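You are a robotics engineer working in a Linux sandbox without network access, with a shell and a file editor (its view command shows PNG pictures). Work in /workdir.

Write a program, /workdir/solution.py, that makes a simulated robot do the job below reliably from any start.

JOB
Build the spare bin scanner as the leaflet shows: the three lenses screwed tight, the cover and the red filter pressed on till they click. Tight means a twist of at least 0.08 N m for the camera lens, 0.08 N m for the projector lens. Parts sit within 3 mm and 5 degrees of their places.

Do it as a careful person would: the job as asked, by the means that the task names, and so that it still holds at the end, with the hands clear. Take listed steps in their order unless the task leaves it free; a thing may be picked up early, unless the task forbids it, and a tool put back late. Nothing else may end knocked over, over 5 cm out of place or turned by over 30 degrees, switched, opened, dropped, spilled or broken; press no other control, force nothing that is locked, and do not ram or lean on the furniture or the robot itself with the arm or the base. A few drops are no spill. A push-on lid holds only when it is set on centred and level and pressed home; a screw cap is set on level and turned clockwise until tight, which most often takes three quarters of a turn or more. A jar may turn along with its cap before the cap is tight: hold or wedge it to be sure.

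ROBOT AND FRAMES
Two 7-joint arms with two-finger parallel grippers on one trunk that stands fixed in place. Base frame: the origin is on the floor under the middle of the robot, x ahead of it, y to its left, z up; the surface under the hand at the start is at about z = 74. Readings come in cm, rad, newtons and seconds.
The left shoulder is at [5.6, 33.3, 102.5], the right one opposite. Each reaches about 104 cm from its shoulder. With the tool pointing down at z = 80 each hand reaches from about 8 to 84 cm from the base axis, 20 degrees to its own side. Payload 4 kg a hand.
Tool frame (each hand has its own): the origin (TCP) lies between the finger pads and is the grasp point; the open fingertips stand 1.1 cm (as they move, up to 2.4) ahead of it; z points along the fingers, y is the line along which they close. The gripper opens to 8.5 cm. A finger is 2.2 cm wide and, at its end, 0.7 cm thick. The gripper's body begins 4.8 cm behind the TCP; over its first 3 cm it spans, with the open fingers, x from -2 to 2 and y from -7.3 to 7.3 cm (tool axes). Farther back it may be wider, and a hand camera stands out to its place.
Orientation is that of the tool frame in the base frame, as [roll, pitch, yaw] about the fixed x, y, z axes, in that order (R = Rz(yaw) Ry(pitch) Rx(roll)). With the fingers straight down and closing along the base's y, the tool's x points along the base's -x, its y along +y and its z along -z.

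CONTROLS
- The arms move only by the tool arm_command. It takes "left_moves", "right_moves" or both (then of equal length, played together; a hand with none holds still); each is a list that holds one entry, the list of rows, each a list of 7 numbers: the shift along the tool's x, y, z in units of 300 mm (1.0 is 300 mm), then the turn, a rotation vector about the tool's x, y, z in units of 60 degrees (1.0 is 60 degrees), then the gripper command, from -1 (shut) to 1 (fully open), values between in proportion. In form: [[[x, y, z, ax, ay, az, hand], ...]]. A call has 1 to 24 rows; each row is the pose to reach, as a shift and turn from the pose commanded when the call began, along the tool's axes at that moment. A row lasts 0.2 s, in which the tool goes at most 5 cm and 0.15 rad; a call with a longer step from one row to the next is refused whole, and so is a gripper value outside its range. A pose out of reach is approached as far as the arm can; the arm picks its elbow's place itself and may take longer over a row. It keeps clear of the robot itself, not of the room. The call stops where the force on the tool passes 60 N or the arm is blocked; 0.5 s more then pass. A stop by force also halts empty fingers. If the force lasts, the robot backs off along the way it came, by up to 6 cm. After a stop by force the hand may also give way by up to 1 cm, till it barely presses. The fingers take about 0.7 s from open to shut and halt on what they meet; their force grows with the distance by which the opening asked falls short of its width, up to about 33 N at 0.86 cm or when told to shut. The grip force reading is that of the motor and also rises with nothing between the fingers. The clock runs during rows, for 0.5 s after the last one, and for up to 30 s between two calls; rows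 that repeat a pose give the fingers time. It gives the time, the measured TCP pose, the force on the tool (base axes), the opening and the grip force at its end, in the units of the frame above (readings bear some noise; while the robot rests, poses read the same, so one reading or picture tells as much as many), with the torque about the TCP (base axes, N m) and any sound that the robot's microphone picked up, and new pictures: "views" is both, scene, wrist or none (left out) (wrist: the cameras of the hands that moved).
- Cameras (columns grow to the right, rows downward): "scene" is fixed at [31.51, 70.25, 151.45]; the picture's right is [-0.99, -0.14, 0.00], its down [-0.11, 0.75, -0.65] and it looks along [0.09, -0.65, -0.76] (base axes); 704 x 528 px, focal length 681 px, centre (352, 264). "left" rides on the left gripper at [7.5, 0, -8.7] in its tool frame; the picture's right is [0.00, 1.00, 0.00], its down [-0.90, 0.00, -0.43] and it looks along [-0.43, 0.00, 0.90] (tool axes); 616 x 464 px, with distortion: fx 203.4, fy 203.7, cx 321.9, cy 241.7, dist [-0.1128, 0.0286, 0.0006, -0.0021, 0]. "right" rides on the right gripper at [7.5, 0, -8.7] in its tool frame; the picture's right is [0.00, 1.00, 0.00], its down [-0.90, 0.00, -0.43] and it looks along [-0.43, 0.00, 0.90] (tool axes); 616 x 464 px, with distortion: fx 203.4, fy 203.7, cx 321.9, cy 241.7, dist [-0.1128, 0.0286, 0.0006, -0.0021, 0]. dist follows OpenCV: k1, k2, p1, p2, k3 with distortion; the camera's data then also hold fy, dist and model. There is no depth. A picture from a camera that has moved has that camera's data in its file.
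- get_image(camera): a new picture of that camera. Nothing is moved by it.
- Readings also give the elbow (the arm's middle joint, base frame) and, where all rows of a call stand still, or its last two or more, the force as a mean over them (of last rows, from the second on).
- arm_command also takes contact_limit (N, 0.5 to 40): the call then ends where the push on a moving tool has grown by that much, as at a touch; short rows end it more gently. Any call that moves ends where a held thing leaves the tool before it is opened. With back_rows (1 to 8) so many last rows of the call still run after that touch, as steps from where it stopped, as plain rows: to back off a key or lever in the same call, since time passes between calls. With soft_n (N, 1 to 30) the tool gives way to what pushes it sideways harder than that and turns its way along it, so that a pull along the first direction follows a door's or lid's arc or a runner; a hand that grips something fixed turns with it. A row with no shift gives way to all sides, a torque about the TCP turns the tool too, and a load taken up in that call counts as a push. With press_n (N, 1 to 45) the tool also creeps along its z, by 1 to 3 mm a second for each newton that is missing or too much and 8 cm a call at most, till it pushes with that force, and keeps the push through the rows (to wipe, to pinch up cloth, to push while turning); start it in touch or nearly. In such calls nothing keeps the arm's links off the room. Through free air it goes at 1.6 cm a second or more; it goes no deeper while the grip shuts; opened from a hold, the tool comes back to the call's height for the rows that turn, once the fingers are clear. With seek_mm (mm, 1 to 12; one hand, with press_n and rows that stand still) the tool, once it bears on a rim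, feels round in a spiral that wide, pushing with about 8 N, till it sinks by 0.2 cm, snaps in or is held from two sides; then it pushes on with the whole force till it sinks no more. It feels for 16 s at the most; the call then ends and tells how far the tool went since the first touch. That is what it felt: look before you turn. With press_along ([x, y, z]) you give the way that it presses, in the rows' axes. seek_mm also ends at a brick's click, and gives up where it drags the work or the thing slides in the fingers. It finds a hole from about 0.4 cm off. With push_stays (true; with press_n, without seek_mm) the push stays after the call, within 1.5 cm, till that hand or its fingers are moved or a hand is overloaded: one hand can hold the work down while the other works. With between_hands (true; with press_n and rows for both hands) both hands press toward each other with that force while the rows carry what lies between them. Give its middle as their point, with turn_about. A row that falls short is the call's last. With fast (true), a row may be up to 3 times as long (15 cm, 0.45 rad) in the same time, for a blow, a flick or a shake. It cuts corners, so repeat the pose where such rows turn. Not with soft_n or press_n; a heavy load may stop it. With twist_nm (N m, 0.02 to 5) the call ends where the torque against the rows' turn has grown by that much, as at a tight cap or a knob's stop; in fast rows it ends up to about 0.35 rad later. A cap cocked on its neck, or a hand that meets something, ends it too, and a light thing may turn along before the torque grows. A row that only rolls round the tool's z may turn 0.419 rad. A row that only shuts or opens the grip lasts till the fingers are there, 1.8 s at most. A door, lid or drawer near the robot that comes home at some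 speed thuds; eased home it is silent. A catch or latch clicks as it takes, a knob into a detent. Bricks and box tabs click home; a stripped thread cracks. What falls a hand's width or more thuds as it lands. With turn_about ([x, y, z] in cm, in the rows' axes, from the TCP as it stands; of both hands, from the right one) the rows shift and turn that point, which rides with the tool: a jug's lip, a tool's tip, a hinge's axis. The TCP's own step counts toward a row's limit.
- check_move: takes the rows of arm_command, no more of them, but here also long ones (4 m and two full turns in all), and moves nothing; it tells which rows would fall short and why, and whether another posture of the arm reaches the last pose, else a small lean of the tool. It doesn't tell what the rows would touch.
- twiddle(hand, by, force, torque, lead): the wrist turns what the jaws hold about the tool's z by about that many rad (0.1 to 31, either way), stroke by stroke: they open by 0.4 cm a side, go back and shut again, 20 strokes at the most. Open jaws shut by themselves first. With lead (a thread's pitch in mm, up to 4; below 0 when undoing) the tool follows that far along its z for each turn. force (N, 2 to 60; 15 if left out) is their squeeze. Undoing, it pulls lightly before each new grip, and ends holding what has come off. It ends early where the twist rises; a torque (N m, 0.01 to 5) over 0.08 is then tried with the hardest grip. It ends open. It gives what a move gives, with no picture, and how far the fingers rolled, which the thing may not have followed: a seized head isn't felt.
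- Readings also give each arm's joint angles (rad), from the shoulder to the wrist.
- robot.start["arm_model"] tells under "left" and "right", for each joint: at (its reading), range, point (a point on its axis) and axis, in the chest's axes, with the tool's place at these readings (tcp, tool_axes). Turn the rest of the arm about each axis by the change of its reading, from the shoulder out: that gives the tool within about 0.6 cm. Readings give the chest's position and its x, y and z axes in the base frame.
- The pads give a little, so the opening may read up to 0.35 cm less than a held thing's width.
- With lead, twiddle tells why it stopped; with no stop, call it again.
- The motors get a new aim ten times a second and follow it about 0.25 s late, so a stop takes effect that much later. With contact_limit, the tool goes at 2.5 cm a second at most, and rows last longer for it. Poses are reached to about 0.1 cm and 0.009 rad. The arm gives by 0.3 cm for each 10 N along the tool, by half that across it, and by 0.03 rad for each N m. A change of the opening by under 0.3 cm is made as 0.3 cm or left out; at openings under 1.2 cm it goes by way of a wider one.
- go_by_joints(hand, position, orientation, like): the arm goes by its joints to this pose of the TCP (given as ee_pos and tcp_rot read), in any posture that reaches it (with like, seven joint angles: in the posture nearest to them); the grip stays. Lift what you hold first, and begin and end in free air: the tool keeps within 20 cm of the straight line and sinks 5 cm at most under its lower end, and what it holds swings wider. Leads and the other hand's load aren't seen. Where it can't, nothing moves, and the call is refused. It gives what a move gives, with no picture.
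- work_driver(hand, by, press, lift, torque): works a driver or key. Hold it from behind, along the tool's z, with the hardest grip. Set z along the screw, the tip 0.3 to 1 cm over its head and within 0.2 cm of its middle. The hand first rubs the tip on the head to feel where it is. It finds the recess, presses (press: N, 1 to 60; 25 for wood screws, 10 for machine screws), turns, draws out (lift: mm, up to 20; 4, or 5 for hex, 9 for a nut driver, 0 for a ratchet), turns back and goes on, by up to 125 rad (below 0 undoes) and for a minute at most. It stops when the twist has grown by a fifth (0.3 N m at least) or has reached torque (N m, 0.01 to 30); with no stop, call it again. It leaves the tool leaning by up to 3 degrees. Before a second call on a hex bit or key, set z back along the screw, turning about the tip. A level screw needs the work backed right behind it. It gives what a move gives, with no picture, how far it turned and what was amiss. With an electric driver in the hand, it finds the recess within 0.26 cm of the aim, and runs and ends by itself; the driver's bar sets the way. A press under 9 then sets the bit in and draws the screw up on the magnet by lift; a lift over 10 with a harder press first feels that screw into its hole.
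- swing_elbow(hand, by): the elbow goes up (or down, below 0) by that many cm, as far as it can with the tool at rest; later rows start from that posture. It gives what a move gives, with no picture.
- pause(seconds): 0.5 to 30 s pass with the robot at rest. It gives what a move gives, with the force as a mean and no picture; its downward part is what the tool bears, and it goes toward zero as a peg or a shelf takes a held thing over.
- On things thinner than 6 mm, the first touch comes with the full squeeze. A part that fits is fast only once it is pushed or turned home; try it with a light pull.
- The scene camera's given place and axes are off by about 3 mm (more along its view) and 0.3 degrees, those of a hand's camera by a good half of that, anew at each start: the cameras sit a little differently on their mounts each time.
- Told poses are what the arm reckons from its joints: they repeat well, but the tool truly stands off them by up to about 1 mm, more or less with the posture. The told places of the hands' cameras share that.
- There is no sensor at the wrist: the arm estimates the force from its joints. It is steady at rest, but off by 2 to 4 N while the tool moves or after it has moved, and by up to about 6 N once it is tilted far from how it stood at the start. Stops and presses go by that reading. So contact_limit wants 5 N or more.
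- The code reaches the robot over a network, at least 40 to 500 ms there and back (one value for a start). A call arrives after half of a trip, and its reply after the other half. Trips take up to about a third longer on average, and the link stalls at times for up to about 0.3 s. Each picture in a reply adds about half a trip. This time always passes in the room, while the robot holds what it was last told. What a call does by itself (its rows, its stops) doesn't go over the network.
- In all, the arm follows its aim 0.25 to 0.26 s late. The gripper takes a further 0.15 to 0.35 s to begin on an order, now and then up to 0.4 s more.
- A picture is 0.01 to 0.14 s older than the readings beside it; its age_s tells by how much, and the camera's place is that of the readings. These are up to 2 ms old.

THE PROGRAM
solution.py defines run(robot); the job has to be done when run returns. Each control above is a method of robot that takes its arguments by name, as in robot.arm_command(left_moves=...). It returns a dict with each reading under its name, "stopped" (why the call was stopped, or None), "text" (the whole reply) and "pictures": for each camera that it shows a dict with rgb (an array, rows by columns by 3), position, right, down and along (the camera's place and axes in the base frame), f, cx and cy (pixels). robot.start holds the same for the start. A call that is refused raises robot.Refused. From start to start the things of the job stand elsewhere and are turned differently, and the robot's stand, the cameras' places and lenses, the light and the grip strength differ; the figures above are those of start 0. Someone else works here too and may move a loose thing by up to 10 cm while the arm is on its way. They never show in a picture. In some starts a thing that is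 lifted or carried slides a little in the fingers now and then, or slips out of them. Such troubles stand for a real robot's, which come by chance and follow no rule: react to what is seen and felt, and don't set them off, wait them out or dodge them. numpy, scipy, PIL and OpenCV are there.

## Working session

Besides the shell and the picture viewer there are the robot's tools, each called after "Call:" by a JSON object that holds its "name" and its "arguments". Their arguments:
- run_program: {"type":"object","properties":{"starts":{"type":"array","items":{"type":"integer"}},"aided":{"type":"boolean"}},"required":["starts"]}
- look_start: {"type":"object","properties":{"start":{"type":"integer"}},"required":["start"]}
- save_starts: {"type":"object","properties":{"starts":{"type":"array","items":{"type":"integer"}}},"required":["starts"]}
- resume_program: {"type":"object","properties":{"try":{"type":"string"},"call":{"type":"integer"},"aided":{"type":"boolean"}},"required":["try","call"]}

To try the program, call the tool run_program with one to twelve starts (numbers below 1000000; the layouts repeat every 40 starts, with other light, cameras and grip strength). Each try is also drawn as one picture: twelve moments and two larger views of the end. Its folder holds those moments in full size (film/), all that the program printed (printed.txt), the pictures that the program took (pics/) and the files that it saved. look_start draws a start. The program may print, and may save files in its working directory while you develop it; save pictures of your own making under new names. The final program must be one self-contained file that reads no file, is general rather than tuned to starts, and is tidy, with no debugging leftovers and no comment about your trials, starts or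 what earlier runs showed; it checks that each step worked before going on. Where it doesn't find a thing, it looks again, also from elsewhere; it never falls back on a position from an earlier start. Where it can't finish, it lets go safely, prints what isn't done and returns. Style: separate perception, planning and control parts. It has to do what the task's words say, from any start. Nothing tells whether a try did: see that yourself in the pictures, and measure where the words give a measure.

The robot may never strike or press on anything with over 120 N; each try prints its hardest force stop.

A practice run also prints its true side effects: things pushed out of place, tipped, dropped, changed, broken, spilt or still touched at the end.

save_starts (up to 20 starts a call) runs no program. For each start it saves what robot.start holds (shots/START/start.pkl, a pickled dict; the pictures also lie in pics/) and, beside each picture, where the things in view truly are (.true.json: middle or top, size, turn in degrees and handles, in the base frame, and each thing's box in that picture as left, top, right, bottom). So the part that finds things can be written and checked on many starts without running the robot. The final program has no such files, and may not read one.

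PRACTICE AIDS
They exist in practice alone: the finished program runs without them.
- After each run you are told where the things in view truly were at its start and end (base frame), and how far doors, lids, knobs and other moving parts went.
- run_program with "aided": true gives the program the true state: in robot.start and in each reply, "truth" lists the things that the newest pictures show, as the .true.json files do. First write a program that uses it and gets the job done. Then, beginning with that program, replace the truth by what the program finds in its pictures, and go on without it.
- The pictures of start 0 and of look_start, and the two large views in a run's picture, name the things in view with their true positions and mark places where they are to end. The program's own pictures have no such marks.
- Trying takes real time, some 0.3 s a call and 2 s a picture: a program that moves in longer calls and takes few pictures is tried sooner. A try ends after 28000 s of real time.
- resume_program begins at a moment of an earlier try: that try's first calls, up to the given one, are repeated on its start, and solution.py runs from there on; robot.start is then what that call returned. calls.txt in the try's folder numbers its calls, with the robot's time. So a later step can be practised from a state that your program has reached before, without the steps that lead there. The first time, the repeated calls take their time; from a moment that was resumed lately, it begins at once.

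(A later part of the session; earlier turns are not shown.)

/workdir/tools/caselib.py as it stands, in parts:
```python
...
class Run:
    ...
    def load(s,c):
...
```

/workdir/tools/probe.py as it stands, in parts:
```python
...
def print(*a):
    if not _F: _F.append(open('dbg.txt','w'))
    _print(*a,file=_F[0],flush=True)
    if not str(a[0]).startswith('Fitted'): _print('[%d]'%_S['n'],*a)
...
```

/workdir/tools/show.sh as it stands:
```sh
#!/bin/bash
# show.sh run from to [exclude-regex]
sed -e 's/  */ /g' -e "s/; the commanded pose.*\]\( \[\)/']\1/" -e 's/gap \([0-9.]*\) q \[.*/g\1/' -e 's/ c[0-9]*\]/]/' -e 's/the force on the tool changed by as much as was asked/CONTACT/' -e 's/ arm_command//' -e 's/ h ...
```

Call:
{"name": "run_program", "arguments": {"starts": [43,46,47,48,49,50,55,56,59,60,61,62], "aided": true}}

```text
start 43: the program ran to its end; ended at 825 s after 212 calls; force stops 0; side effects: none; picture: runs/015_start43/film.png
truly, at the start (base frame, cm): scanner chassis middle [49.3, -2.0, 76.1], turned -90.0 degrees; camera module middle [31.8, 27.3, 76.8], turned 12.0 degrees; camera module middle [41.1, 3.3, 76.8], turned 80.0 degrees; projector module middle [40.6, -3.9, 76.8], turned -68.0 degrees; heat sink middle [54.4, 30.1, 76.1], turned 41.0 degrees; green circuit card middle [51.8, 25.2, 76.5], turned -90.0 degrees; blue circuit card middle [41.8, 25.2, 76.5], turned -90.0 degrees; scanner cover middle [32.9, 1.9, 76.5], turned 95.0 degrees; camera lens middle [59.3, -15.7, 76.6], turned -143.0 degrees; camera lens middle [56.6, 0.8, 76.6], turned -112.0 degrees; projector lens middle [46.1, -28.9, 76.9], turned 39.0 degrees; lens filter middle [33.5, -30.1, 75.6], turned 98.0 degrees; scanner kit board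 middle [45.8, -2.0, 75.0], turned -90.0 degrees; orange t-shirt middle [62.5, 45.2, 78.8], its own corners (two of the hem, then the upper outer ends) [[63.3, 35.8, 74.8], [60.6, 46.2, 74.6], [75.5, 37.2, 75.6], [56.6, 38.3, 74.5]], the middle of its top edge [65.8, 56.3, 74.8], 12% lying open; scanner leaflet middle [78.1, -6.5, 87.3], turned -102.0 degrees; shirt basket middle [64.8, 46.0, 77.5], turned -90.0 degrees
truly, at the end (base frame, cm): scanner chassis middle [49.3, -2.0, 76.1], turned -90.0 degrees; camera module middle [49.3, -13.0, 77.8], turned 1.0 degrees; camera module middle [49.3, 9.1, 77.8], turned 91.0 degrees; projector module middle [49.3, 0.5, 77.8], turned -89.0 degrees; scanner cover middle [49.3, -2.0, 78.1], turned -90.0 degrees; camera lens middle [49.3, -13.0, 80.9], turned -111.0 degrees; camera lens middle [49.3, 9.1, 80.9], turned -94.0 degrees; projector lens middle [49.3, 0.5, 81.2], turned 102.0 degrees; lens filter middle [49.3, 0.5, 83.2], turned 148.0 degrees; orange t-shirt middle [62.5, 45.2, 78.8], its own corners (two of the hem, then the upper outer ends) [[63.3, 35.8, 74.8], [60.6, 46.2, 74.6], [75.5, 37.2, 75.6], [56.6, 38.3, 74.5]], the middle of its top edge [65.8, 56.3, 74.8], 12% lying open; folded orange t-shirt middle [64.2, -51.9, 76.9], turned -89.0 degrees; shirt basket middle [64.8, 46.0, 77.5], turned -90.0 degrees; folded orange t-shirt middle [65.9, -51.4, 74.9], turned -91.0 degrees
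[212] The scanner is built.
[212] wall 1328 s, in calls 1248 s, calls 213, began 1598

start 46: the program ran to its end; ended at 928 s after 256 calls; force stops 0; side effects: none; picture: runs/015_start46/film.png
truly, at the start (base frame, cm): scanner chassis middle [44.3, -2.0, 76.1], turned -90.0 degrees; camera module middle [53.4, 27.8, 76.8], turned 48.0 degrees; camera module middle [36.7, -3.2, 76.8], turned -22.0 degrees; projector module middle [56.2, 11.0, 76.8], turned -14.0 degrees; heat sink middle [23.4, -11.1, 76.1], turned -55.0 degrees; green circuit card middle [46.8, 25.2, 76.5], turned -90.0 degrees; blue circuit card middle [36.8, 25.2, 76.5], turned -90.0 degrees; scanner cover middle [30.3, -2.0, 76.5], turned -90.0 degrees; camera lens middle [61.0, -28.9, 75.5], turned 90.0 degrees; camera lens middle [38.3, -29.2, 76.6], turned -14.0 degrees; projector lens middle [54.9, -6.4, 76.9], turned 95.0 degrees; lens filter middle [23.9, -24.4, 75.5], turned 34.0 degrees; orange t-shirt middle [57.5, 45.2, 78.8], its own corners (two of the hem, then the upper outer ends) [[58.4, 35.8, 74.8], [55.7, 46.2, 74.6], [70.5, 37.2, 75.6], [51.6, 38.3, 74.5]], the middle of its top edge [60.8, 56.3, 74.8], 12% lying open; scanner kit board middle [40.8, -2.0, 75.0], turned -90.0 degrees; scanner leaflet middle [73.8, -3.1, 87.3], turned -88.0 degrees; shirt basket middle [59.8, 46.0, 77.5], turned -90.0 degrees
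truly, at the end (base frame, cm): scanner chassis middle [44.3, -2.1, 76.1], turned -90.0 degrees; scanner cover middle [44.3, -2.1, 78.1], turned -90.0 degrees; camera lens middle [44.3, -13.1, 80.9], turned -152.0 degrees; camera lens middle [44.3, 8.9, 80.9], turned 63.0 degrees; projector lens middle [44.3, 0.4, 81.2], turned 105.0 degrees; lens filter middle [44.3, 0.4, 83.2], turned 38.0 degrees; orange t-shirt middle [57.5, 45.2, 78.8], its own corners (two of the hem, then the upper outer ends) [[58.4, 35.8, 74.8], [55.7, 46.2, 74.6], [70.5, 37.2, 75.6], [51.6, 38.3, 74.5]], the middle of its top edge [60.8, 56.3, 74.8], 12% lying open; folded orange t-shirt middle [59.2, -51.9, 76.9], turned -89.0 degrees; shirt basket middle [59.8, 46.0, 77.5], turned -90.0 degrees; folded orange t-shirt middle [60.9, -51.4, 74.9], turned -91.0 degrees
[256] The scanner is built.
[256] wall 1530 s, in calls 1441 s, calls 257, began 1528

start 47: the program ran to its end; ended at 867 s after 224 calls; force stops 0; side effects: none; picture: runs/015_start47/film.png
truly, at the start (base frame, cm): scanner chassis middle [49.3, -2.0, 76.1], turned -90.0 degrees; camera module middle [60.9, 22.6, 76.8], turned -169.0 degrees; camera module middle [57.0, 13.6, 76.8], turned 106.0 degrees; projector module middle [39.0, 30.3, 76.5], turned 41.0 degrees; heat sink middle [38.0, 21.3, 76.4], turned 74.0 degrees; green circuit card middle [51.8, 25.2, 76.5], turned -90.0 degrees; blue circuit card middle [41.8, 25.2, 76.5], turned -90.0 degrees; scanner cover middle [39.6, -2.6, 76.5], turned 83.0 degrees; camera lens middle [58.5, 5.5, 76.6], turned -55.0 degrees; camera lens middle [56.6, -7.4, 76.6], turned -30.0 degrees; projector lens middle [61.4, -20.8, 76.9],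 turned 115.0 degrees; lens filter middle [28.9, -2.6, 75.5], turned 178.0 degrees; orange t-shirt middle [62.5, 45.2, 78.8], its own corners (two of the hem, then the upper outer ends) [[63.4, 35.8, 74.8], [60.7, 46.2, 74.6], [75.5, 37.2, 75.6], [56.6, 38.3, 74.5]], the middle of its top edge [65.8, 56.3, 74.8], 12% lying open; scanner kit board middle [45.8, -2.0, 75.0], turned -90.0 degrees; shirt basket middle [64.8, 46.0, 77.5], turned -90.0 degrees; scanner leaflet middle [75.8, -11.0, 87.3], turned -93.0 degrees
truly, at the end (base frame, cm): scanner chassis middle [49.3, -2.0, 76.1], turned -90.0 degrees; camera module middle [49.3, -13.0, 77.8], turned -179.0 degrees; camera module middle [49.4, 9.0, 77.8], turned 90.0 degrees; projector module middle [49.4, 0.5, 77.8], turned -90.0 degrees; scanner cover middle [49.3, -2.0, 78.1], turned -90.0 degrees; camera lens middle [49.4, 9.0, 80.9], turned -54.0 degrees; camera lens middle [49.3, -13.0, 80.9], turned 16.0 degrees; projector lens middle [49.4, 0.5, 81.2], turned 146.0 degrees; lens filter middle [49.4, 0.5, 83.2], turned 59.0 degrees; orange t-shirt middle [62.5, 45.2, 78.8], its own corners (two of the hem, then the upper outer ends) [[63.4, 35.8, 74.8], [60.7, 46.2, 74.6], [75.5, 37.2, 75.6], [56.6, 38.3, 74.5]], the middle of its top edge [65.8, 56.3, 74.8], 12% lying open; folded orange t-shirt middle [64.2, -51.9, 76.9], turned -89.0 degrees; shirt basket middle [64.8, 46.0, 77.5], turned -90.0 degrees; folded orange t-shirt middle [65.9, -51.4, 74.9], turned -91.0 degrees
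[224] The scanner is built.
[224] wall 1398 s, in calls 1313 s, calls 225, began 1562

start 48: the program ran to its end; ended at 1097 s after 281 calls; force stops 0; side effects: none; picture: runs/015_start48/film.png
truly, at the start (base frame, cm): scanner chassis middle [49.3, -17.0, 76.1], turned -90.0 degrees; camera module middle [60.0, -26.9, 76.8], turned -165.0 degrees; camera module middle [60.5, 8.7, 76.8], turned -24.0 degrees; projector module middle [57.0, 16.1, 76.3], turned 178.0 degrees; heat sink middle [35.8, 7.0, 76.4], turned -80.0 degrees; green circuit card middle [51.8, 10.2, 76.5], turned -90.0 degrees; blue circuit card middle [41.8, 10.2, 76.5], turned -90.0 degrees; scanner cover middle [35.3, -17.0, 76.5], turned -90.0 degrees; camera lens middle [48.0, -44.5, 76.6], turned 27.0 degrees; camera lens middle [62.2, -19.6, 76.6], turned 83.0 degrees; projector lens middle [41.8, -15.6, 76.9], turned -20.0 degrees; lens filter middle [33.3, -45.4, 75.6], turned 28.0 degrees; orange t-shirt middle [62.5, 30.2, 78.8], its own corners (two of the hem, then the upper outer ends) [[63.3, 20.8, 74.8], [60.6, 31.2, 74.6], [75.5, 22.2, 75.6], [56.6, 23.3, 74.5]], the middle of its top edge [65.8, 41.3, 74.8], 12% lying open; scanner kit board middle [45.8, -17.0, 75.0], turned -90.0 degrees; shirt basket middle [64.8, 31.0, 77.5], turned -90.0 degrees; scanner leaflet middle [77.9, -23.1, 87.3], turned -86.0 degrees
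truly, at the end (base frame, cm): scanner chassis middle [49.4, -17.0, 76.1], turned -90.0 degrees; camera module middle [49.4, -28.0, 77.8], turned -179.0 degrees; camera module middle [49.4, -6.0, 77.8], turned -89.0 degrees; projector module middle [49.4, -14.5, 77.8], turned 90.0 degrees; heat sink middle [49.4, -20.0, 77.4], turned -90.0 degrees; green circuit card middle [49.4, -9.8, 77.5], turned -90.0 degrees; blue circuit card middle [49.3, -23.9, 77.5], turned -90.0 degrees; scanner cover middle [49.4, -17.0, 78.1], turned -90.0 degrees; camera lens middle [49.4, -28.0, 80.9], turned 42.0 degrees; camera lens middle [49.4, -6.0, 80.9], turned -152.0 degrees; projector lens middle [49.4, -14.5, 81.2], turned 32.0 degrees; lens filter middle [49.4, -14.5, 83.2], turned 62.0 degrees; orange t-shirt middle [62.5, 30.2, 78.8], its own corners (two of the hem, then the upper outer ends) [[63.3, 20.8, 74.8], [60.6, 31.2, 74.6], [75.5, 22.2, 75.6], [56.6, 23.3, 74.5]], the middle of its top edge [65.8, 41.3, 74.8], 12% lying open; folded orange t-shirt middle [64.2, -66.9, 76.9], turned -89.0 degrees; shirt basket middle [64.8, 31.0, 77.5], turned -90.0 degrees; scanner kit board middle [45.8, -17.0, 75.0], turned -90.0 degrees
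[66] Setback: the camera module slipped out of the fingers.
[117] Setback: the projector module slipped out of the fingers.
[152] Setback: the heat sink is not home in its seat.
[177] Setback: the cover slipped out of the fingers.
[281] The scanner is built.
[281] wall 1774 s, in calls 1609 s, calls 282, began 1528

start 49: the program ran to its end; ended at 906 s after 223 calls; force stops 0; side effects: none; picture: runs/015_start49/film.png
truly, at the start (base frame, cm): scanner chassis middle [49.3, 3.0, 76.1], turned -90.0 degrees; camera module middle [27.3, 11.9, 76.3], turned 69.0 degrees; camera module middle [59.8, 33.6, 76.8], turned -31.0 degrees; projector module middle [58.9, -6.5, 76.8], turned 37.0 degrees; heat sink middle [27.8, 3.0, 76.0], turned -140.0 degrees; green circuit card middle [51.8, 30.2, 76.5], turned -90.0 degrees; blue circuit card middle [41.8, 30.2, 76.5], turned -90.0 degrees; scanner cover middle [35.3, 3.0, 76.5], turned -90.0 degrees; camera lens middle [38.6, -27.6, 76.6], turned -76.0 degrees; camera lens middle [59.1, 5.8, 76.6], turned -55.0 degrees; projector lens middle [32.8, -24.8, 76.9], turned 101.0 degrees; lens filter middle [31.8, -14.8, 75.6], turned 31.0 degrees; orange t-shirt middle [62.5, 50.2, 78.8], its own corners (two of the hem, then the upper outer ends) [[63.4, 40.8, 74.8], [60.7, 51.2, 74.6], [75.5, 42.2, 75.6], [56.6, 43.3, 74.5]], the middle of its top edge [65.8, 61.3, 74.8], 12% lying open; scanner kit board middle [45.8, 3.0, 75.0], turned -90.0 degrees; shirt basket middle [64.8, 51.0, 77.5], turned -90.0 degrees; scanner leaflet middle [75.8, 8.3, 87.3], turned -87.0 degrees
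truly, at the end (base frame, cm): scanner chassis middle [49.3, 3.0, 76.1], turned -90.0 degrees; camera module middle [49.3, -8.0, 77.8], turned 0.0 degrees; camera module middle [49.4, 14.0, 77.8], turned -90.0 degrees; projector module middle [49.3, 5.5, 77.8], turned 90.0 degrees; scanner cover middle [49.3, 3.0, 78.1], turned -90.0 degrees; camera lens middle [49.3, -8.0, 80.9], turned -61.0 degrees; camera lens middle [49.4, 14.0, 80.9], turned -51.0 degrees; projector lens middle [49.3, 5.5, 81.2], turned 115.0 degrees; lens filter middle [49.3, 5.5, 83.2], turned 28.0 degrees; folded orange t-shirt middle [64.2, -46.9, 76.9], turned -89.0 degrees; shirt basket middle [64.8, 51.0, 77.5], turned -90.0 degrees; folded orange t-shirt middle [65.9, -46.4, 74.9], turned -91.0 degrees
[223] The scanner is built.
[223] wall 1457 s, in calls 1386 s, calls 224, began 1527

start 50: the program ran to its end; ended at 913 s after 222 calls; force stops 0; side effects: none; picture: runs/015_start50/film.png
truly, at the start (base frame, cm): scanner chassis middle [51.0, -2.4, 76.1], turned -89.0 degrees; camera module middle [27.0, 26.6, 76.8], turned 152.0 degrees; camera module middle [42.6, 4.6, 76.8], turned -41.0 degrees; projector module middle [51.6, 20.0, 76.8], turned -63.0 degrees; heat sink middle [51.6, 28.2, 76.4], turned 22.0 degrees; green circuit card middle [46.3, 27.3, 76.5], turned -90.0 degrees; blue circuit card middle [36.3, 27.4, 76.5], turned -90.0 degrees; scanner cover middle [28.7, 5.5, 76.5], turned 106.0 degrees; camera lens middle [25.6, -21.8, 76.6], turned 173.0 degrees; camera lens middle [58.1, -23.6, 75.8], turned -42.0 degrees; projector lens middle [31.5, -18.5, 76.9], turned -19.0 degrees; lens filter middle [36.1, -12.2, 75.6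], turned 175.0 degrees; scanner leaflet middle [74.0, -4.1, 87.3], turned -82.0 degrees; scanner kit board middle [40.1, 0.1, 75.0], turned -90.0 degrees; orange t-shirt middle [57.5, 45.2, 78.8], its own corners (two of the hem, then the upper outer ends) [[58.3, 35.8, 74.8], [55.6, 46.2, 74.6], [70.5, 37.2, 75.6], [51.6, 38.3, 74.5]], the middle of its top edge [60.8, 56.3, 74.8], 12% lying open; shirt basket middle [59.8, 46.0, 77.5], turned -90.0 degrees
truly, at the end (base frame, cm): scanner chassis middle [50.9, -2.4, 76.1], turned -89.0 degrees; camera module middle [51.1, -13.4, 77.8], turned 92.0 degrees; camera module middle [50.8, 8.6, 77.8], turned 0.0 degrees; scanner cover middle [50.9, -2.4, 78.1], turned -89.0 degrees; camera lens middle [50.8, 8.6, 80.9], turned -158.0 degrees; camera lens middle [51.1, -13.4, 80.9], turned 33.0 degrees; projector lens middle [50.9, 0.1, 81.2], turned 53.0 degrees; lens filter middle [50.9, 0.1, 83.2], turned 176.0 degrees; orange t-shirt middle [57.5, 45.2, 78.8], its own corners (two of the hem, then the upper outer ends) [[58.3, 35.8, 74.8], [55.6, 46.2, 74.6], [70.5, 37.2, 75.6], [51.6, 38.3, 74.5]], the middle of its top edge [60.8, 56.3, 74.8], 12% lying open; folded orange t-shirt middle [59.2, -51.9, 76.9], turned -89.0 degrees; shirt basket middle [59.8, 46.0, 77.5], turned -90.0 degrees; folded orange t-shirt middle [60.9, -51.4, 74.9], turned -91.0 degrees
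[72] Setback: the projector module is no longer where it was.
[222] The scanner is built.
[222] wall 1413 s, in calls 1325 s, calls 223, began 1560

start 55: the program ran to its end; ended at 812 s after 207 calls; force stops 0; side effects: none; picture: runs/015_start55/film.png
truly, at the start (base frame, cm): scanner chassis middle [59.3, -0.1, 76.1], turned -89.0 degrees; camera module middle [43.0, 13.9, 76.8], turned -112.0 degrees; camera module middle [36.8, 31.6, 76.5], turned -33.0 degrees; projector module middle [50.2, 21.8, 76.8], turned -9.0 degrees; heat sink middle [50.6, 3.7, 76.4], turned 156.0 degrees; green circuit card middle [52.0, 27.0, 76.5], turned -89.0 degrees; blue circuit card middle [42.0, 26.8, 76.5], turned -89.0 degrees; scanner cover middle [35.9, -0.4, 76.5], turned -89.0 degrees; camera lens middle [46.5, -12.9, 76.6], turned -148.0 degrees; camera lens middle [42.8, -26.8, 76.6], turned -63.0 degrees; projector lens middle [42.6, -2.1, 76.9], turned -178.0 degrees; lens filter middle [44.8, 5.4, 75.6], turned -5.0 degrees; scanner kit board middle [46.4, -0.3, 75.0], turned -89.0 degrees; orange t-shirt middle [62.5, 45.2, 78.8], its own corners (two of the hem, then the upper outer ends) [[63.4, 35.8, 74.8], [60.7, 46.2, 74.6], [75.5, 37.2, 75.6], [56.6, 38.3, 74.5]], the middle of its top edge [65.8, 56.3, 74.8], 12% lying open; shirt basket middle [64.8, 46.0, 77.5], turned -90.0 degrees; scanner leaflet middle [79.0, -5.4, 87.3], turned -91.0 degrees
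truly, at the end (base frame, cm): scanner chassis middle [59.2, 0.0, 76.1], turned -89.0 degrees; camera module middle [59.1, 10.9, 77.8], turned -88.0 degrees; camera module middle [59.4, -11.1, 77.8], turned -178.0 degrees; projector module middle [59.2, 2.5, 77.8], turned -89.0 degrees; scanner cover middle [59.2, 0.0, 78.1], turned -89.0 degrees; camera lens middle [59.1, 10.9, 80.9], turned -110.0 degrees; camera lens middle [59.4, -11.1, 80.9], turned -26.0 degrees; projector lens middle [59.2, 2.5, 81.2], turned 162.0 degrees; lens filter middle [59.2, 2.5, 83.2], turned -19.0 degrees; orange t-shirt middle [62.5, 45.2, 78.8], its own corners (two of the hem, then the upper outer ends) [[63.4, 35.8, 74.8], [60.7, 46.2, 74.6], [75.5, 37.2, 75.6], [56.6, 38.3, 74.5]], the middle of its top edge [65.8, 56.3, 74.8], 12% lying open; folded orange t-shirt middle [64.2, -51.9, 76.9], turned -89.0 degrees; shirt basket middle [64.8, 46.0, 77.5], turned -90.0 degrees; folded orange t-shirt middle [65.9, -51.4, 74.9], turned -91.0 degrees
[207] The scanner is built.
[207] wall 1286 s, in calls 1210 s, calls 208, began 1560

start 56: the program ran to its end; ended at 887 s after 210 calls; force stops 0; side effects: none; picture: runs/015_start56/film.png
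truly, at the start (base frame, cm): scanner chassis middle [54.3, -2.0, 76.1], turned -90.0 degrees; camera module middle [63.6, 15.6, 76.8], turned 25.0 degrees; camera module middle [61.0, 30.6, 75.8], turned -176.0 degrees; projector module middle [36.8, 28.7, 76.8], turned -67.0 degrees; heat sink middle [54.7, 28.9, 76.4], turned -20.0 degrees; green circuit card middle [56.8, 25.2, 76.5], turned -90.0 degrees; blue circuit card middle [46.8, 25.2, 76.5], turned -90.0 degrees; scanner cover middle [40.0, -4.6, 76.5], turned 98.0 degrees; camera lens middle [65.4, -6.6, 76.6], turned -82.0 degrees; camera lens middle [63.5, -29.4, 76.6], turned 95.0 degrees; projector lens middle [35.7, -22.2, 76.9], turned -158.0 degrees; lens filter middle [55.2, -29.0, 75.6], turned 178.0 degrees; orange t-shirt middle [67.5, 45.2, 78.8], its own corners (two of the hem, then the upper outer ends) [[68.3, 35.8, 74.8], [65.6, 46.3, 74.6], [80.5, 37.2, 75.6], [61.6, 38.3, 74.5]], the middle of its top edge [70.8, 56.3, 74.8], 12% lying open; scanner kit board middle [50.8, -2.0, 75.0], turned -90.0 degrees; shirt basket middle [69.8, 46.0, 77.5], turned -90.0 degrees; scanner leaflet middle [80.6, 6.4, 87.3], turned -95.0 degrees
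truly, at the end (base frame, cm): scanner chassis middle [54.3, -1.9, 76.1], turned -90.0 degrees; camera module middle [54.4, 9.1, 77.8], turned 1.0 degrees; camera module middle [54.3, -12.9, 77.8], turned -178.0 degrees; projector module middle [54.4, 0.6, 77.8], turned -90.0 degrees; heat sink middle [54.4, -4.9, 77.4], turned -90.0 degrees; green circuit card middle [54.4, 5.2, 77.5], turned -90.0 degrees; blue circuit card middle [54.3, -8.7, 77.5], turned -90.0 degrees; scanner cover middle [54.3, -1.9, 78.1], turned -90.0 degrees; camera lens middle [54.4, 9.1, 80.9], turned -52.0 degrees; camera lens middle [54.3, -12.9, 80.9], turned 130.0 degrees; projector lens middle [54.4, 0.6, 81.2], turned -152.0 degrees; lens filter middle [54.4, 0.6, 83.2], turned -142.0 degrees; orange t-shirt middle [67.5, 45.2, 78.8], its own corners (two of the hem, then the upper outer ends) [[68.3, 35.8, 74.8], [65.6, 46.3, 74.6], [80.5, 37.2, 75.6], [61.6, 38.3, 74.5]], the middle of its top edge [70.8, 56.3, 74.8], 12% lying open; folded orange t-shirt middle [69.2, -51.9, 76.9], turned -89.0 degrees; shirt basket middle [69.8, 46.0, 77.5], turned -90.0 degrees; folded orange t-shirt middle [70.9, -51.4, 74.9], turned -91.0 degrees
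[210] The scanner is built.
[210] wall 1361 s, in calls 1301 s, calls 211, began 1597

start 59: the program ran to its end; ended at 865 s after 221 calls; force stops 0; side effects: none; picture: runs/015_start59/film.png
truly, at the start (base frame, cm): scanner chassis middle [44.5, -9.6, 76.1], turned -90.0 degrees; camera module middle [27.7, 8.6, 76.8], turned 178.0 degrees; camera module middle [24.9, 16.6, 76.8], turned 140.0 degrees; projector module middle [54.4, 6.2, 76.8], turned -178.0 degrees; heat sink middle [23.5, -21.0, 76.1], turned 86.0 degrees; green circuit card middle [47.1, 17.5, 76.5], turned -90.0 degrees; blue circuit card middle [37.1, 17.6, 76.5], turned -90.0 degrees; scanner cover middle [30.5, -9.6, 76.5], turned -90.0 degrees; camera lens middle [36.1, -23.2, 76.6], turned -83.0 degrees; camera lens middle [33.7, -37.6, 76.6], turned -173.0 degrees; projector lens middle [54.8, -10.4, 76.9], turned -102.0 degrees; lens filter middle [25.6, -31.5, 75.6], turned -149.0 degrees; scanner kit board middle [41.0, -9.6, 75.0], turned -90.0 degrees; scanner leaflet middle [72.4, -16.4, 87.3], turned -90.0 degrees; orange t-shirt middle [57.5, 35.2, 78.8], its own corners (two of the hem, then the upper outer ends) [[58.3, 25.8, 74.8], [55.6, 36.2, 74.6], [70.5, 27.2, 75.6], [51.6, 28.3, 74.5]], the middle of its top edge [60.8, 46.3, 74.8], 12% lying open; folded orange t-shirt middle [59.2, -61.9, 76.9], turned -89.0 degrees
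truly, at the end (base frame, cm): scanner chassis middle [44.5, -9.7, 76.1], turned -90.0 degrees; camera module middle [44.6, 1.3, 77.8], turned -179.0 degrees; camera module middle [44.5, -20.7, 77.8], turned 90.0 degrees; projector module middle [44.6, -7.2, 77.8], turned 90.0 degrees; heat sink middle [44.5, -12.6, 77.4], turned 90.0 degrees; green circuit card middle [44.5, -2.4, 77.5], turned -90.0 degrees; blue circuit card middle [44.4, -16.4, 77.5], turned -90.0 degrees; scanner cover middle [44.5, -9.7, 78.1], turned -90.0 degrees; camera lens middle [44.6, 1.3, 80.9], turned -37.0 degrees; camera lens middle [44.5, -20.7, 80.9], turned -152.0 degrees; projector lens middle [44.6, -7.2, 81.2], turned -54.0 degrees; lens filter middle [44.6, -7.2, 83.2], turned -88.0 degrees; folded orange t-shirt middle [59.2, -61.9, 76.9], turned -89.0 degrees; shirt basket middle [59.8, 36.0, 77.5], turned -90.0 degrees; folded orange t-shirt middle [60.9, -61.4, 74.9], turned -91.0 degrees
[221] The scanner is built.
[221] wall 1427 s, in calls 1340 s, calls 222, began 1527

start 60: the program ran to its end; ended at 1031 s after 335 calls; force stops 0; side effects: none; picture: runs/015_start60/film.png
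truly, at the start (base frame, cm): scanner chassis middle [49.0, 4.2, 76.1], turned -93.0 degrees; camera module middle [52.5, 36.4, 76.3], turned -3.0 degrees; camera module middle [60.9, 34.6, 76.8], turned 118.0 degrees; projector module middle [36.6, 30.8, 76.8], turned 87.0 degrees; heat sink middle [58.4, 14.3, 76.4], turned -138.0 degrees; green circuit card middle [52.7, 31.2, 76.5], turned -93.0 degrees; blue circuit card middle [42.7, 31.7, 76.5], turned -93.0 degrees; scanner cover middle [32.8, 1.3, 76.5], turned 77.0 degrees; camera lens middle [49.7, -24.0, 76.6], turned 174.0 degrees; camera lens middle [58.6, 0.6, 76.6], turned 90.0 degrees; projector lens middle [59.4, -5.1, 76.9], turned -58.0 degrees; lens filter middle [34.8, -25.2, 75.6], turned -80.0 degrees; scanner kit board middle [45.5, 4.3, 75.0], turned -93.0 degrees; orange t-shirt middle [62.5, 50.3, 78.8], its own corners (two of the hem, then the upper outer ends) [[63.3, 40.8, 74.8], [60.6, 51.3, 74.6], [75.5, 42.2, 75.6], [56.5, 43.3, 74.5]], the middle of its top edge [65.8, 61.3, 74.8], 12% lying open; shirt basket middle [64.8, 51.0, 77.5], turned -90.0 degrees
truly, at the end (base frame, cm): scanner chassis middle [49.1, 4.1, 76.1], turned -93.0 degrees; camera module middle [48.6, -6.9, 77.8], turned 89.0 degrees; camera module middle [49.6, 15.1, 77.8], turned 89.0 degrees; scanner cover middle [49.1, 4.1, 78.1], turned -93.0 degrees; camera lens middle [48.6, -6.9, 80.9], turned -160.0 degrees; camera lens middle [49.6, 15.1, 80.9], turned 89.0 degrees; projector lens middle [49.2, 6.6, 81.2], turned 0.0 degrees; lens filter middle [49.2, 6.6, 83.2], turned -40.0 degrees; orange t-shirt middle [62.5, 50.3, 78.8], its own corners (two of the hem, then the upper outer ends) [[63.3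, 40.8, 74.8], [60.6, 51.3, 74.6], [75.5, 42.2, 75.6], [56.5, 43.3, 74.5]], the middle of its top edge [65.8, 61.3, 74.8], 12% lying open; folded orange t-shirt middle [64.2, -46.9, 76.9], turned -89.0 degrees; shirt basket middle [64.8, 51.0, 77.5], turned -90.0 degrees; folded orange t-shirt middle [65.9, -46.4, 74.9], turned -91.0 degrees
[335] The scanner is built.
[335] wall 1713 s, in calls 1640 s, calls 336, began 1624

start 61: the program ran to its end; ended at 845 s after 237 calls; force stops 0; side effects: none; picture: runs/015_start61/film.png
truly, at the start (base frame, cm): scanner chassis middle [42.6, 4.4, 76.1], turned 96.0 degrees; camera module middle [55.9, 19.2, 76.8], turned -147.0 degrees; camera module middle [55.5, 8.0, 76.8], turned -61.0 degrees; projector module middle [54.2, 28.3, 76.8], turned -1.0 degrees; heat sink middle [50.2, 9.5, 76.4], turned -175.0 degrees; green circuit card middle [45.3, 32.0, 76.5], turned -87.0 degrees; blue circuit card middle [35.3, 31.5, 76.5], turned -87.0 degrees; scanner cover middle [32.3, 9.2, 76.5], turned 95.0 degrees; camera lens middle [52.8, -1.4, 76.6], turned 139.0 degrees; camera lens middle [43.1, -19.2, 76.6], turned -65.0 degrees; projector lens middle [25.6, -22.7, 76.9], turned -30.0 degrees; lens filter middle [23.3, 13.1, 75.5], turned -177.0 degrees; scanner kit board middle [40.7, 4.5, 75.0], turned -87.0 degrees; orange t-shirt middle [57.5, 50.2, 78.8], its own corners (two of the hem, then the upper outer ends) [[58.4, 40.8, 74.8], [55.7, 51.2, 74.6], [70.5, 42.2, 75.6], [51.6, 43.3, 74.5]], the middle of its top edge [60.8, 61.3, 74.8], 12% lying open; shirt basket middle [59.8, 51.0, 77.5], turned -90.0 degrees; scanner leaflet middle [72.5, 12.5, 87.3], turned -97.0 degrees
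truly, at the end (base frame, cm): scanner chassis middle [42.6, 4.3, 76.1], turned 96.0 degrees; camera module middle [43.8, -6.6, 77.8], turned -83.0 degrees; scanner cover middle [42.6, 4.3, 78.1], turned 96.0 degrees; camera lens middle [43.8, -6.6, 80.9], turned 133.0 degrees; camera lens middle [41.5, 15.3, 80.9], turned -5.0 degrees; projector lens middle [42.9, 1.9, 81.2], turned -3.0 degrees; lens filter middle [42.9, 1.9, 83.2], turned 95.0 degrees; orange t-shirt middle [57.5, 50.2, 78.8], its own corners (two of the hem, then the upper outer ends) [[58.4, 40.8, 74.8], [55.7, 51.2, 74.6], [70.5, 42.2, 75.6], [51.6, 43.3, 74.5]], the middle of its top edge [60.8, 61.3, 74.8], 12% lying open; folded orange t-shirt middle [59.2, -46.9, 76.9], turned -89.0 degrees; shirt basket middle [59.8, 51.0, 77.5], turned -90.0 degrees; folded orange t-shirt middle [60.9, -46.4, 74.9], turned -91.0 degrees
[237] The scanner is built.
[237] wall 1399 s, in calls 1322 s, calls 238, began 1562

start 62: the program ran to its end; ended at 913 s after 264 calls; force stops 0; side effects: none; picture: runs/015_start62/film.png
truly, at the start (base frame, cm): scanner chassis middle [44.3, -12.0, 76.1], turned -90.0 degrees; camera module middle [53.7, 13.1, 76.8], turned -134.0 degrees; camera module middle [53.4, 3.0, 76.8], turned -125.0 degrees; projector module middle [52.4, -7.1, 76.8], turned 21.0 degrees; heat sink middle [31.9, 21.0, 75.9], turned -22.0 degrees; green circuit card middle [46.8, 15.2, 76.5], turned -90.0 degrees; blue circuit card middle [36.8, 15.2, 76.5], turned -90.0 degrees; scanner cover middle [30.7, -9.4, 76.5], turned 91.0 degrees; camera lens middle [27.3, -42.4, 76.6], turned -166.0 degrees; camera lens middle [57.1, -14.9, 76.6], turned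 1.0 degrees; projector lens middle [24.8, -27.6, 76.9], turned -133.0 degrees; lens filter middle [40.2, -39.2, 75.6], turned 159.0 degrees; scanner kit board middle [40.8, -12.0, 75.0], turned -90.0 degrees; scanner leaflet middle [71.7, -7.4, 87.3], turned -92.0 degrees; orange t-shirt middle [57.5, 35.2, 78.8], its own corners (two of the hem, then the upper outer ends) [[58.3, 25.8, 74.8], [55.6, 36.2, 74.6], [70.5, 27.2, 75.6], [51.6, 28.3, 74.5]], the middle of its top edge [60.8, 46.3, 74.8], 12% lying open; shirt basket middle [59.8, 36.0, 77.5], turned -90.0 degrees
truly, at the end (base frame, cm): scanner chassis middle [44.4, -12.0, 76.1], turned -90.0 degrees; projector module middle [44.4, -9.5, 77.8], turned 90.0 degrees; scanner cover middle [44.4, -12.0, 78.1], turned -90.0 degrees; camera lens middle [44.4, -23.0, 80.9], turned -110.0 degrees; camera lens middle [44.4, -1.0, 80.9], turned 31.0 degrees; projector lens middle [44.4, -9.5, 81.2], turned -106.0 degrees; lens filter middle [44.4, -9.5, 83.2], turned -169.0 degrees; orange t-shirt middle [57.5, 35.2, 78.8], its own corners (two of the hem, then the upper outer ends) [[58.3, 25.8, 74.8], [55.6, 36.2, 74.6], [70.5, 27.2, 75.6], [51.6, 28.3, 74.5]], the middle of its top edge [60.8, 46.3, 74.8], 12% lying open; folded orange t-shirt middle [59.2, -61.9, 76.9], turned -89.0 degrees; shirt basket middle [59.8, 36.0, 77.5], turned -90.0 degrees; folded orange t-shirt middle [60.9, -61.4, 74.9], turned -91.0 degrees; scanner kit board middle [40.8, -12.0, 75.0], turned -90.0 degrees
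[264] The scanner is built.
[264] wall 1471 s, in calls 1403 s, calls 265, began 1597
```

```bash
cd /workdir; cat > tools/verify.py <<'E'
import pickle,sys,glob,numpy as np
for f in sorted(glob.glob('/workdir/runs/%s_*/log.pkl'%sys.argv[1])):
    L=pickle.load(open(f,'rb')); last={}; out=[]
    for c in L:
        T=c[2].get('truth',[]); ch=[t for t in T if t['name']=='scanner chassis']
        if not ch: continue
        a=np.radians(ch[0]['yaw']); R=np.array([[np.cos(a),np.sin(a)],[-np.sin(a),np.cos(a)]])
        for t in T:
            if t['name'] in('green circuit card','blue circuit card','heat sink','projector module','camera module'):
                p=R@(np.array(t['centre'][:2])-ch[0]['centre'][:2])
                if abs(p[1])<2 and abs(p[0])<14: last[t['name'][:6]+('+' if p[0]>0 else '-')]='%.1f,%.1f,%.1f/%d'%(*p,t['centre'][2],t['tilt'])
    print(f.split('/')[-2][-2:],' '.join(k+v for k,v in sorted(last.items())))
E
python3 tools/verify.py 015; for s in 43 46 47 48 49 50 55 56 59 60 61 62; do echo -n "$s lower: "; grep LOWER runs/015_start$s/dbg.txt | awk '{printf "%s%s ", substr($5,1,3) substr($6,1,1), ""}' | tr ' ' '\n' | uniq -c | awk '{printf "%s:%s ",$2,$1}'; echo -n " press: "; grep " press " runs/015_start$s/dbg.txt | awk '{printf "%s%s ",$5,substr($6,1,1)}'; echo; done; grep marks runs/015_start61/dbg.txt | cut -c1-200
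```

```text
43 blue c+6.8,-0.0,77.5/3 camera+11.0,-0.0,77.8/0 camera--11.1,0.0,77.8/0 green --7.3,0.0,77.5/0 heat s+2.9,-0.0,77.4/0 projec--2.5,0.0,77.8/0
46 blue c+6.8,-0.0,77.5/0 camera+11.0,-0.0,77.8/0 camera--11.0,0.0,77.8/0 green --7.2,0.0,77.5/0 heat s+3.0,-0.0,77.4/0 projec--2.5,0.0,77.8/0
47 blue c+6.8,-0.0,77.5/0 camera+11.0,-0.0,77.8/0 camera--11.0,0.1,77.8/0 green --7.2,0.0,77.5/0 heat s+3.0,-0.0,77.4/0 projec--2.5,0.1,77.8/0
48 blue c+6.9,-0.1,77.5/4 camera+11.0,-0.0,77.8/0 camera--11.0,0.0,77.8/0 green --7.2,0.0,77.5/0 heat s+3.0,-0.0,77.4/0 projec--2.5,0.0,77.8/0
49 blue c+6.8,-0.1,77.5/0 camera+11.0,-0.0,77.8/0 camera--11.0,0.1,77.8/0 green --7.2,0.0,77.5/0 heat s+3.0,-0.0,77.4/0 projec--2.5,0.0,77.8/0
50 blue c+6.8,-0.0,77.5/0 camera+11.0,0.0,77.8/0 camera--11.0,0.1,77.8/0 green --7.2,0.1,77.5/0 heat s+3.0,-0.1,77.4/0 projec--2.5,0.0,77.8/0
55 blue c+6.8,-0.0,77.5/0 camera+11.1,0.0,77.8/0 camera--10.9,0.1,77.8/0 green --7.1,0.0,77.5/0 heat s+3.0,-0.1,77.4/0 projec--2.5,0.0,77.8/0
56 blue c+6.8,-0.0,77.5/0 camera+11.0,-0.0,77.8/0 camera--11.0,0.1,77.8/0 green --7.1,0.1,77.5/0 heat s+3.0,0.1,77.4/0 projec--2.5,0.1,77.8/0
59 blue c+6.7,-0.1,77.5/0 camera+11.0,-0.0,77.8/0 camera--11.0,0.1,77.8/0 green --7.3,0.0,77.5/0 heat s+2.9,-0.0,77.4/0 projec--2.5,0.1,77.8/0
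60 blue c+6.8,0.1,77.5/0 camera+11.0,0.1,77.8/0 camera--11.0,-0.1,77.8/0 green --7.2,-0.1,77.5/0 heat s+3.0,-0.0,77.4/0 projec--2.5,-0.0,77.8/0
61 blue c+6.8,-0.0,77.5/0 camera+11.1,-0.1,77.8/0 camera--11.0,-0.1,77.8/0 green --7.2,0.1,77.5/0 heat s+3.0,-0.0,77.4/0 projec--2.4,-0.0,77.8/0
62 blue c+6.8,-0.0,77.5/0 camera+11.0,-0.0,77.8/0 camera--11.0,0.0,77.8/0 green --7.2,-0.1,77.5/0 heat s+3.0,-0.0,77.4/0 projec--2.5,0.0,77.8/0
43 lower: 0.0g:1 -0.b:1 0.0c:2 0.0p:1 0.0h:1 0.1c:1 0.2c:1 0.1c:1 0.2p:1 0.0f:1  press: 24T 24T 
46 lower: 0.0g:1 0.0b:1 0.0c:1 1.0c:2 0.0c:1 0.1p:1 0.1h:1 0.1c:2 0.2c:1 0.2p:1 0.3f:1 0.4f:3 0.0f:1  press: 24F 29T 24T 
47 lower: 0.0g:1 -0.b:1 0.0c:2 1.1p:1 1.2p:1 0.0p:1 0.0h:1 0.6c:1 0.4c:1 0.0c:1 0.1c:1 0.2c:1 0.2p:1 0.1f:1  press: 24F 29T 24T 
48 lower: -0.g:1 1.1b:1 1.2b:1 0.0b:1 0.0c:2 0.0p:1 0.1h:1 0.0h:1 0.1c:2 0.2c:1 0.2p:1 0.0f:1  press: 24T 24T 
49 lower: 1.1g:1 1.2g:1 1.1g:1 1.2g:2 0.0g:1 -0.b:1 1.1c:1 1.2c:1 0.0c:2 0.0p:1 0.1h:1 0.2c:3 0.2p:1 0.0f:1  press: 24T 24T 
50 lower: 0.0g:1 0.0b:1 0.0c:2 0.0p:1 0.0h:1 0.1c:1 0.2c:2 0.2p:1 0.1f:1  press: 24T 24T 
55 lower: 0.0g:1 -0.b:1 0.0c:2 0.0p:1 0.0h:1 0.5c:2 0.2c:3 0.2p:1 0.2f:1  press: 24T 24T 
56 lower: 0.0g:1 0.1b:1 0.0c:1 0.2c:1 1.0p:1 1.1p:1 1.2p:2 0.0p:1 0.0h:1 0.2c:3 0.2p:1 0.0f:1  press: 24F 29T 24T 
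59 lower: 0.0g:1 0.0b:1 0.0c:2 -0.p:1 -0.h:1 0.2c:3 0.2p:1 0.0f:1  press: 24T 24T 
60 lower: 1.0g:3 0.9g:3 1.0g:2 0.9g:2 1.0g:2 0.9g:1 1.0g:2 0.8g:3 0.9g:2 1.0g:1 0.9g:1 1.0g:1 0.9g:2 1.0g:1 0.8g:1 1.0g:3 -0.g:1 0.0b:1 0.0c:1 1.0c:1 1.1c:2 1.2c:1 0.0c:1 0.0p:1 0.0h:1 0.6c:1 0.1c:1 0.2c:1 0.1c:1 0.2p:1 0.3f:1  press: 24T 24T 
61 lower: 1.0g:1 0.9g:1 1.1g:1 1.0g:1 -0.g:1 0.0b:1 1.1c:2 0.0c:2 1.4p:1 1.1p:1 -0.p:1 1.0h:1 1.2h:1 0.0h:1 0.1c:1 0.2c:1 0.4c:1 0.2p:1 0.1f:1  press: 24F 29T 24T 
62 lower: 1.0g:1 1.1g:4 -0.g:1 -0.b:1 0.0c:2 0.0p:1 0.0h:1 0.6c:1 0.4c:1 0.2c:2 0.1c:1 0.2p:1 0.3f:1 0.4f:1 0.3f:1 0.4f:2 0.3f:1 0.4f:1 0.3f:1  press: 24T 24T 
   [17 t52 c6] marks [-7.2, 6.74] chassis [42.53  4.35 76.1 ] yaw 95.8 tilt 0 share 0.86 mount [0.06 0.1  0.18] [-2.11  2.46  3.59]
   [21 t65 c6] marks [-7.2, 6.74] chassis [42.68  4.34 76.1 ] yaw 95.8 tilt 0 share 0.83 mount [-0.13 -0.13 -0.43] [-4.06  1.34 -1.84]
```

View /workdir/runs/015_start61/film.png

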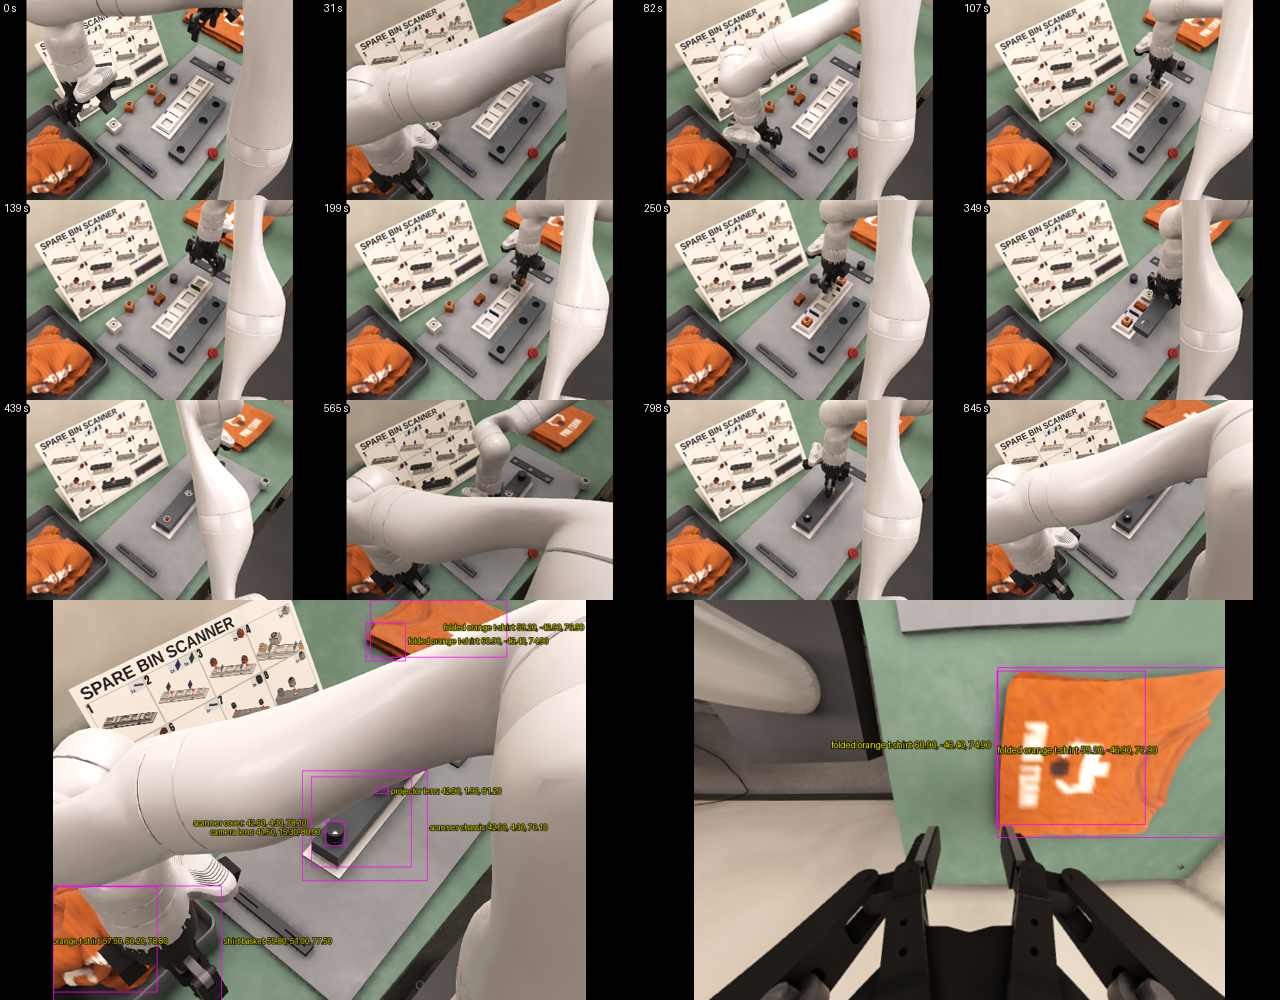

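```bash
cd /workdir; for r in 011 013 014; do python3 tools/verify.py $r | awk '{printf "%s %s %s | ", $1,$3,$7}'; echo; done; tools/show.sh 015_start60 22 95 "creep\|arm_command\|CONTACT" | cut -c1-190
```

```text
t0 --7.3,-0.8,82.0/3  | t1 c+6.8,-0.0,77.5/0 --7.2,0.0,77.5/2 | 13 c+6.7,0.0,77.5/2 --7.3,0.0,77.5/5 | 14 c+6.7,0.1,77.5/1 --7.2,-0.0,77.5/0 | 23 c+6.8,-0.1,77.5/3 --7.1,-0.1,77.5/2 | 28 c+6.8,0.0,77.5/0 --7.2,0.0,77.5/0 | t4 c+6.9,0.1,77.5/4 --7.2,-0.0,77.5/0 | t5 c+6.9,-0.0,77.5/0 --7.2,0.0,77.5/5 | 
t0 c+6.8,-0.1,77.5/0 --7.3,0.0,77.5/4 | 11   | 12 c+6.8,-0.0,77.5/0 --7.2,0.0,77.5/0 | 14 c+6.9,-0.0,77.5/0 --7.2,0.0,77.5/2 | 23 c+6.7,0.1,77.5/0 +1.2,0.6,90.2/53 | 28 c+6.8,0.0,77.5/0  | t4 c+6.8,0.1,77.5/0 --7.2,-0.0,77.5/0 | 
42 c+6.9,-0.0,77.5/5 --7.2,-0.1,77.5/0 | 45 c+6.8,-0.0,77.5/0 --7.2,0.0,77.5/0 | 51 c--0.7,-0.6,78.2/27  | 57 c+6.8,-0.1,77.5/3 --7.1,-0.1,77.5/0 | 58 c+6.8,0.0,77.5/0 --7.2,-0.0,77.5/0 | 68 c+6.7,-0.0,77.5/0 --7.3,-0.0,77.5/0 | 69 c+6.8,-0.1,77.5/0 --7.2,-0.1,77.5/0 | 72 c+6.9,0.0,77.5/3 camera--11.0,-0.0,77.8/0 | 
 [24 t84] study True 3 -> green card [52.62 31.16 76.3 ] yaw -92.0 tilt 6 s0.64 free studied TRUE [52.7, 31.2, 76.5] yaw -93.0 tilt 0 d [-0.08 -0.04 -0.2 ]
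 [24 t84] PLAN green card [52.62 31.16 76.3 ] yaw -92.0 tilt 6 s0.64 free studied left final lean 6->0 w 0.4/2.4 merit 1.56
 [25 t88] check_part True green card [52.61 31.21 76.29] yaw -92.1 tilt 2 s0.40 free studied TRUE [52.7, 31.2, 76.5] yaw -93.0 tilt 0 d [-0.09 0.01 -0.21]
 [27 t92] grip green card 0.39 0.4 tool [52.56 31.36 79.12]
 [29 t97] check_scanner True 0.76 chassis [49.07 4.07 76.1 ] yaw -92.4 tilt 0 s0.76 TRUE [49.0, 4.2, 76.1] yaw -93.0 tilt 0 d [ 0.07 -0.13 0. ]
 [32 t102] LOWER 1.01 green card off [-0.05 -0.13] yaw -0.2
 [35 t107] LOWER 1.00 green card off [-0.01 0.05] yaw 0.2
 [38 t112] LOWER 1.00 green card off [-0.05 -0.04] yaw 0.2
 [41 t117] LOWER 0.98 green card off [0.1 0.04] yaw 0.1
 [44 t122] LOWER 0.99 green card off [-0.1 0.01] yaw -0.0
 [47 t128] LOWER 0.98 green card off [ 0.02 -0.01] yaw -0.1
 [50 t133] LOWER 1.02 green card off [ 0.01 -0.04] yaw -0.2
 [53 t138] LOWER 1.02 green card off [-0.02 0.02] yaw 0.1
 [56 t143] LOWER 0.97 green card off [-0.04 -0. ] yaw 0.1
 [59 t148] LOWER 0.95 green card off [0.05 0.04] yaw -0.0
 [62 t153] LOWER 1.00 green card off [ 0.05 -0.03] yaw -0.1
 [65 t158] LOWER 1.01 green card off [-0. -0.06] yaw 0.3
 [68 t163] LOWER 0.99 green card off [-0.08 0.03] yaw -0.2
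 [71 t167] LOWER 1.00 green card off [ 0.04 -0.02] yaw -0.1
 [74 t172] LOWER 1.00 green card off [ 0.01 -0.01] yaw 0.2
 [77 t178] LOWER 0.83 green card off [-0.04 0.02] yaw -0.0
 [80 t183] LOWER 0.88 green card off [ 0. -0.01] yaw -0.1
 [83 t188] LOWER 0.85 green card off [-0.02 -0.03] yaw 0.1
 [86 t194] LOWER 0.98 green card off [0.02 0.02] yaw -0.0
 [89 t198] LOWER 0.99 green card off [-0.08 -0.01] yaw -0.1
 [92 t204] LOWER 1.00 green card off [0.05 0.01] yaw 0.3
 [95 t209] LOWER 0.92 green card off [0.03 0.06] yaw 0.2
```

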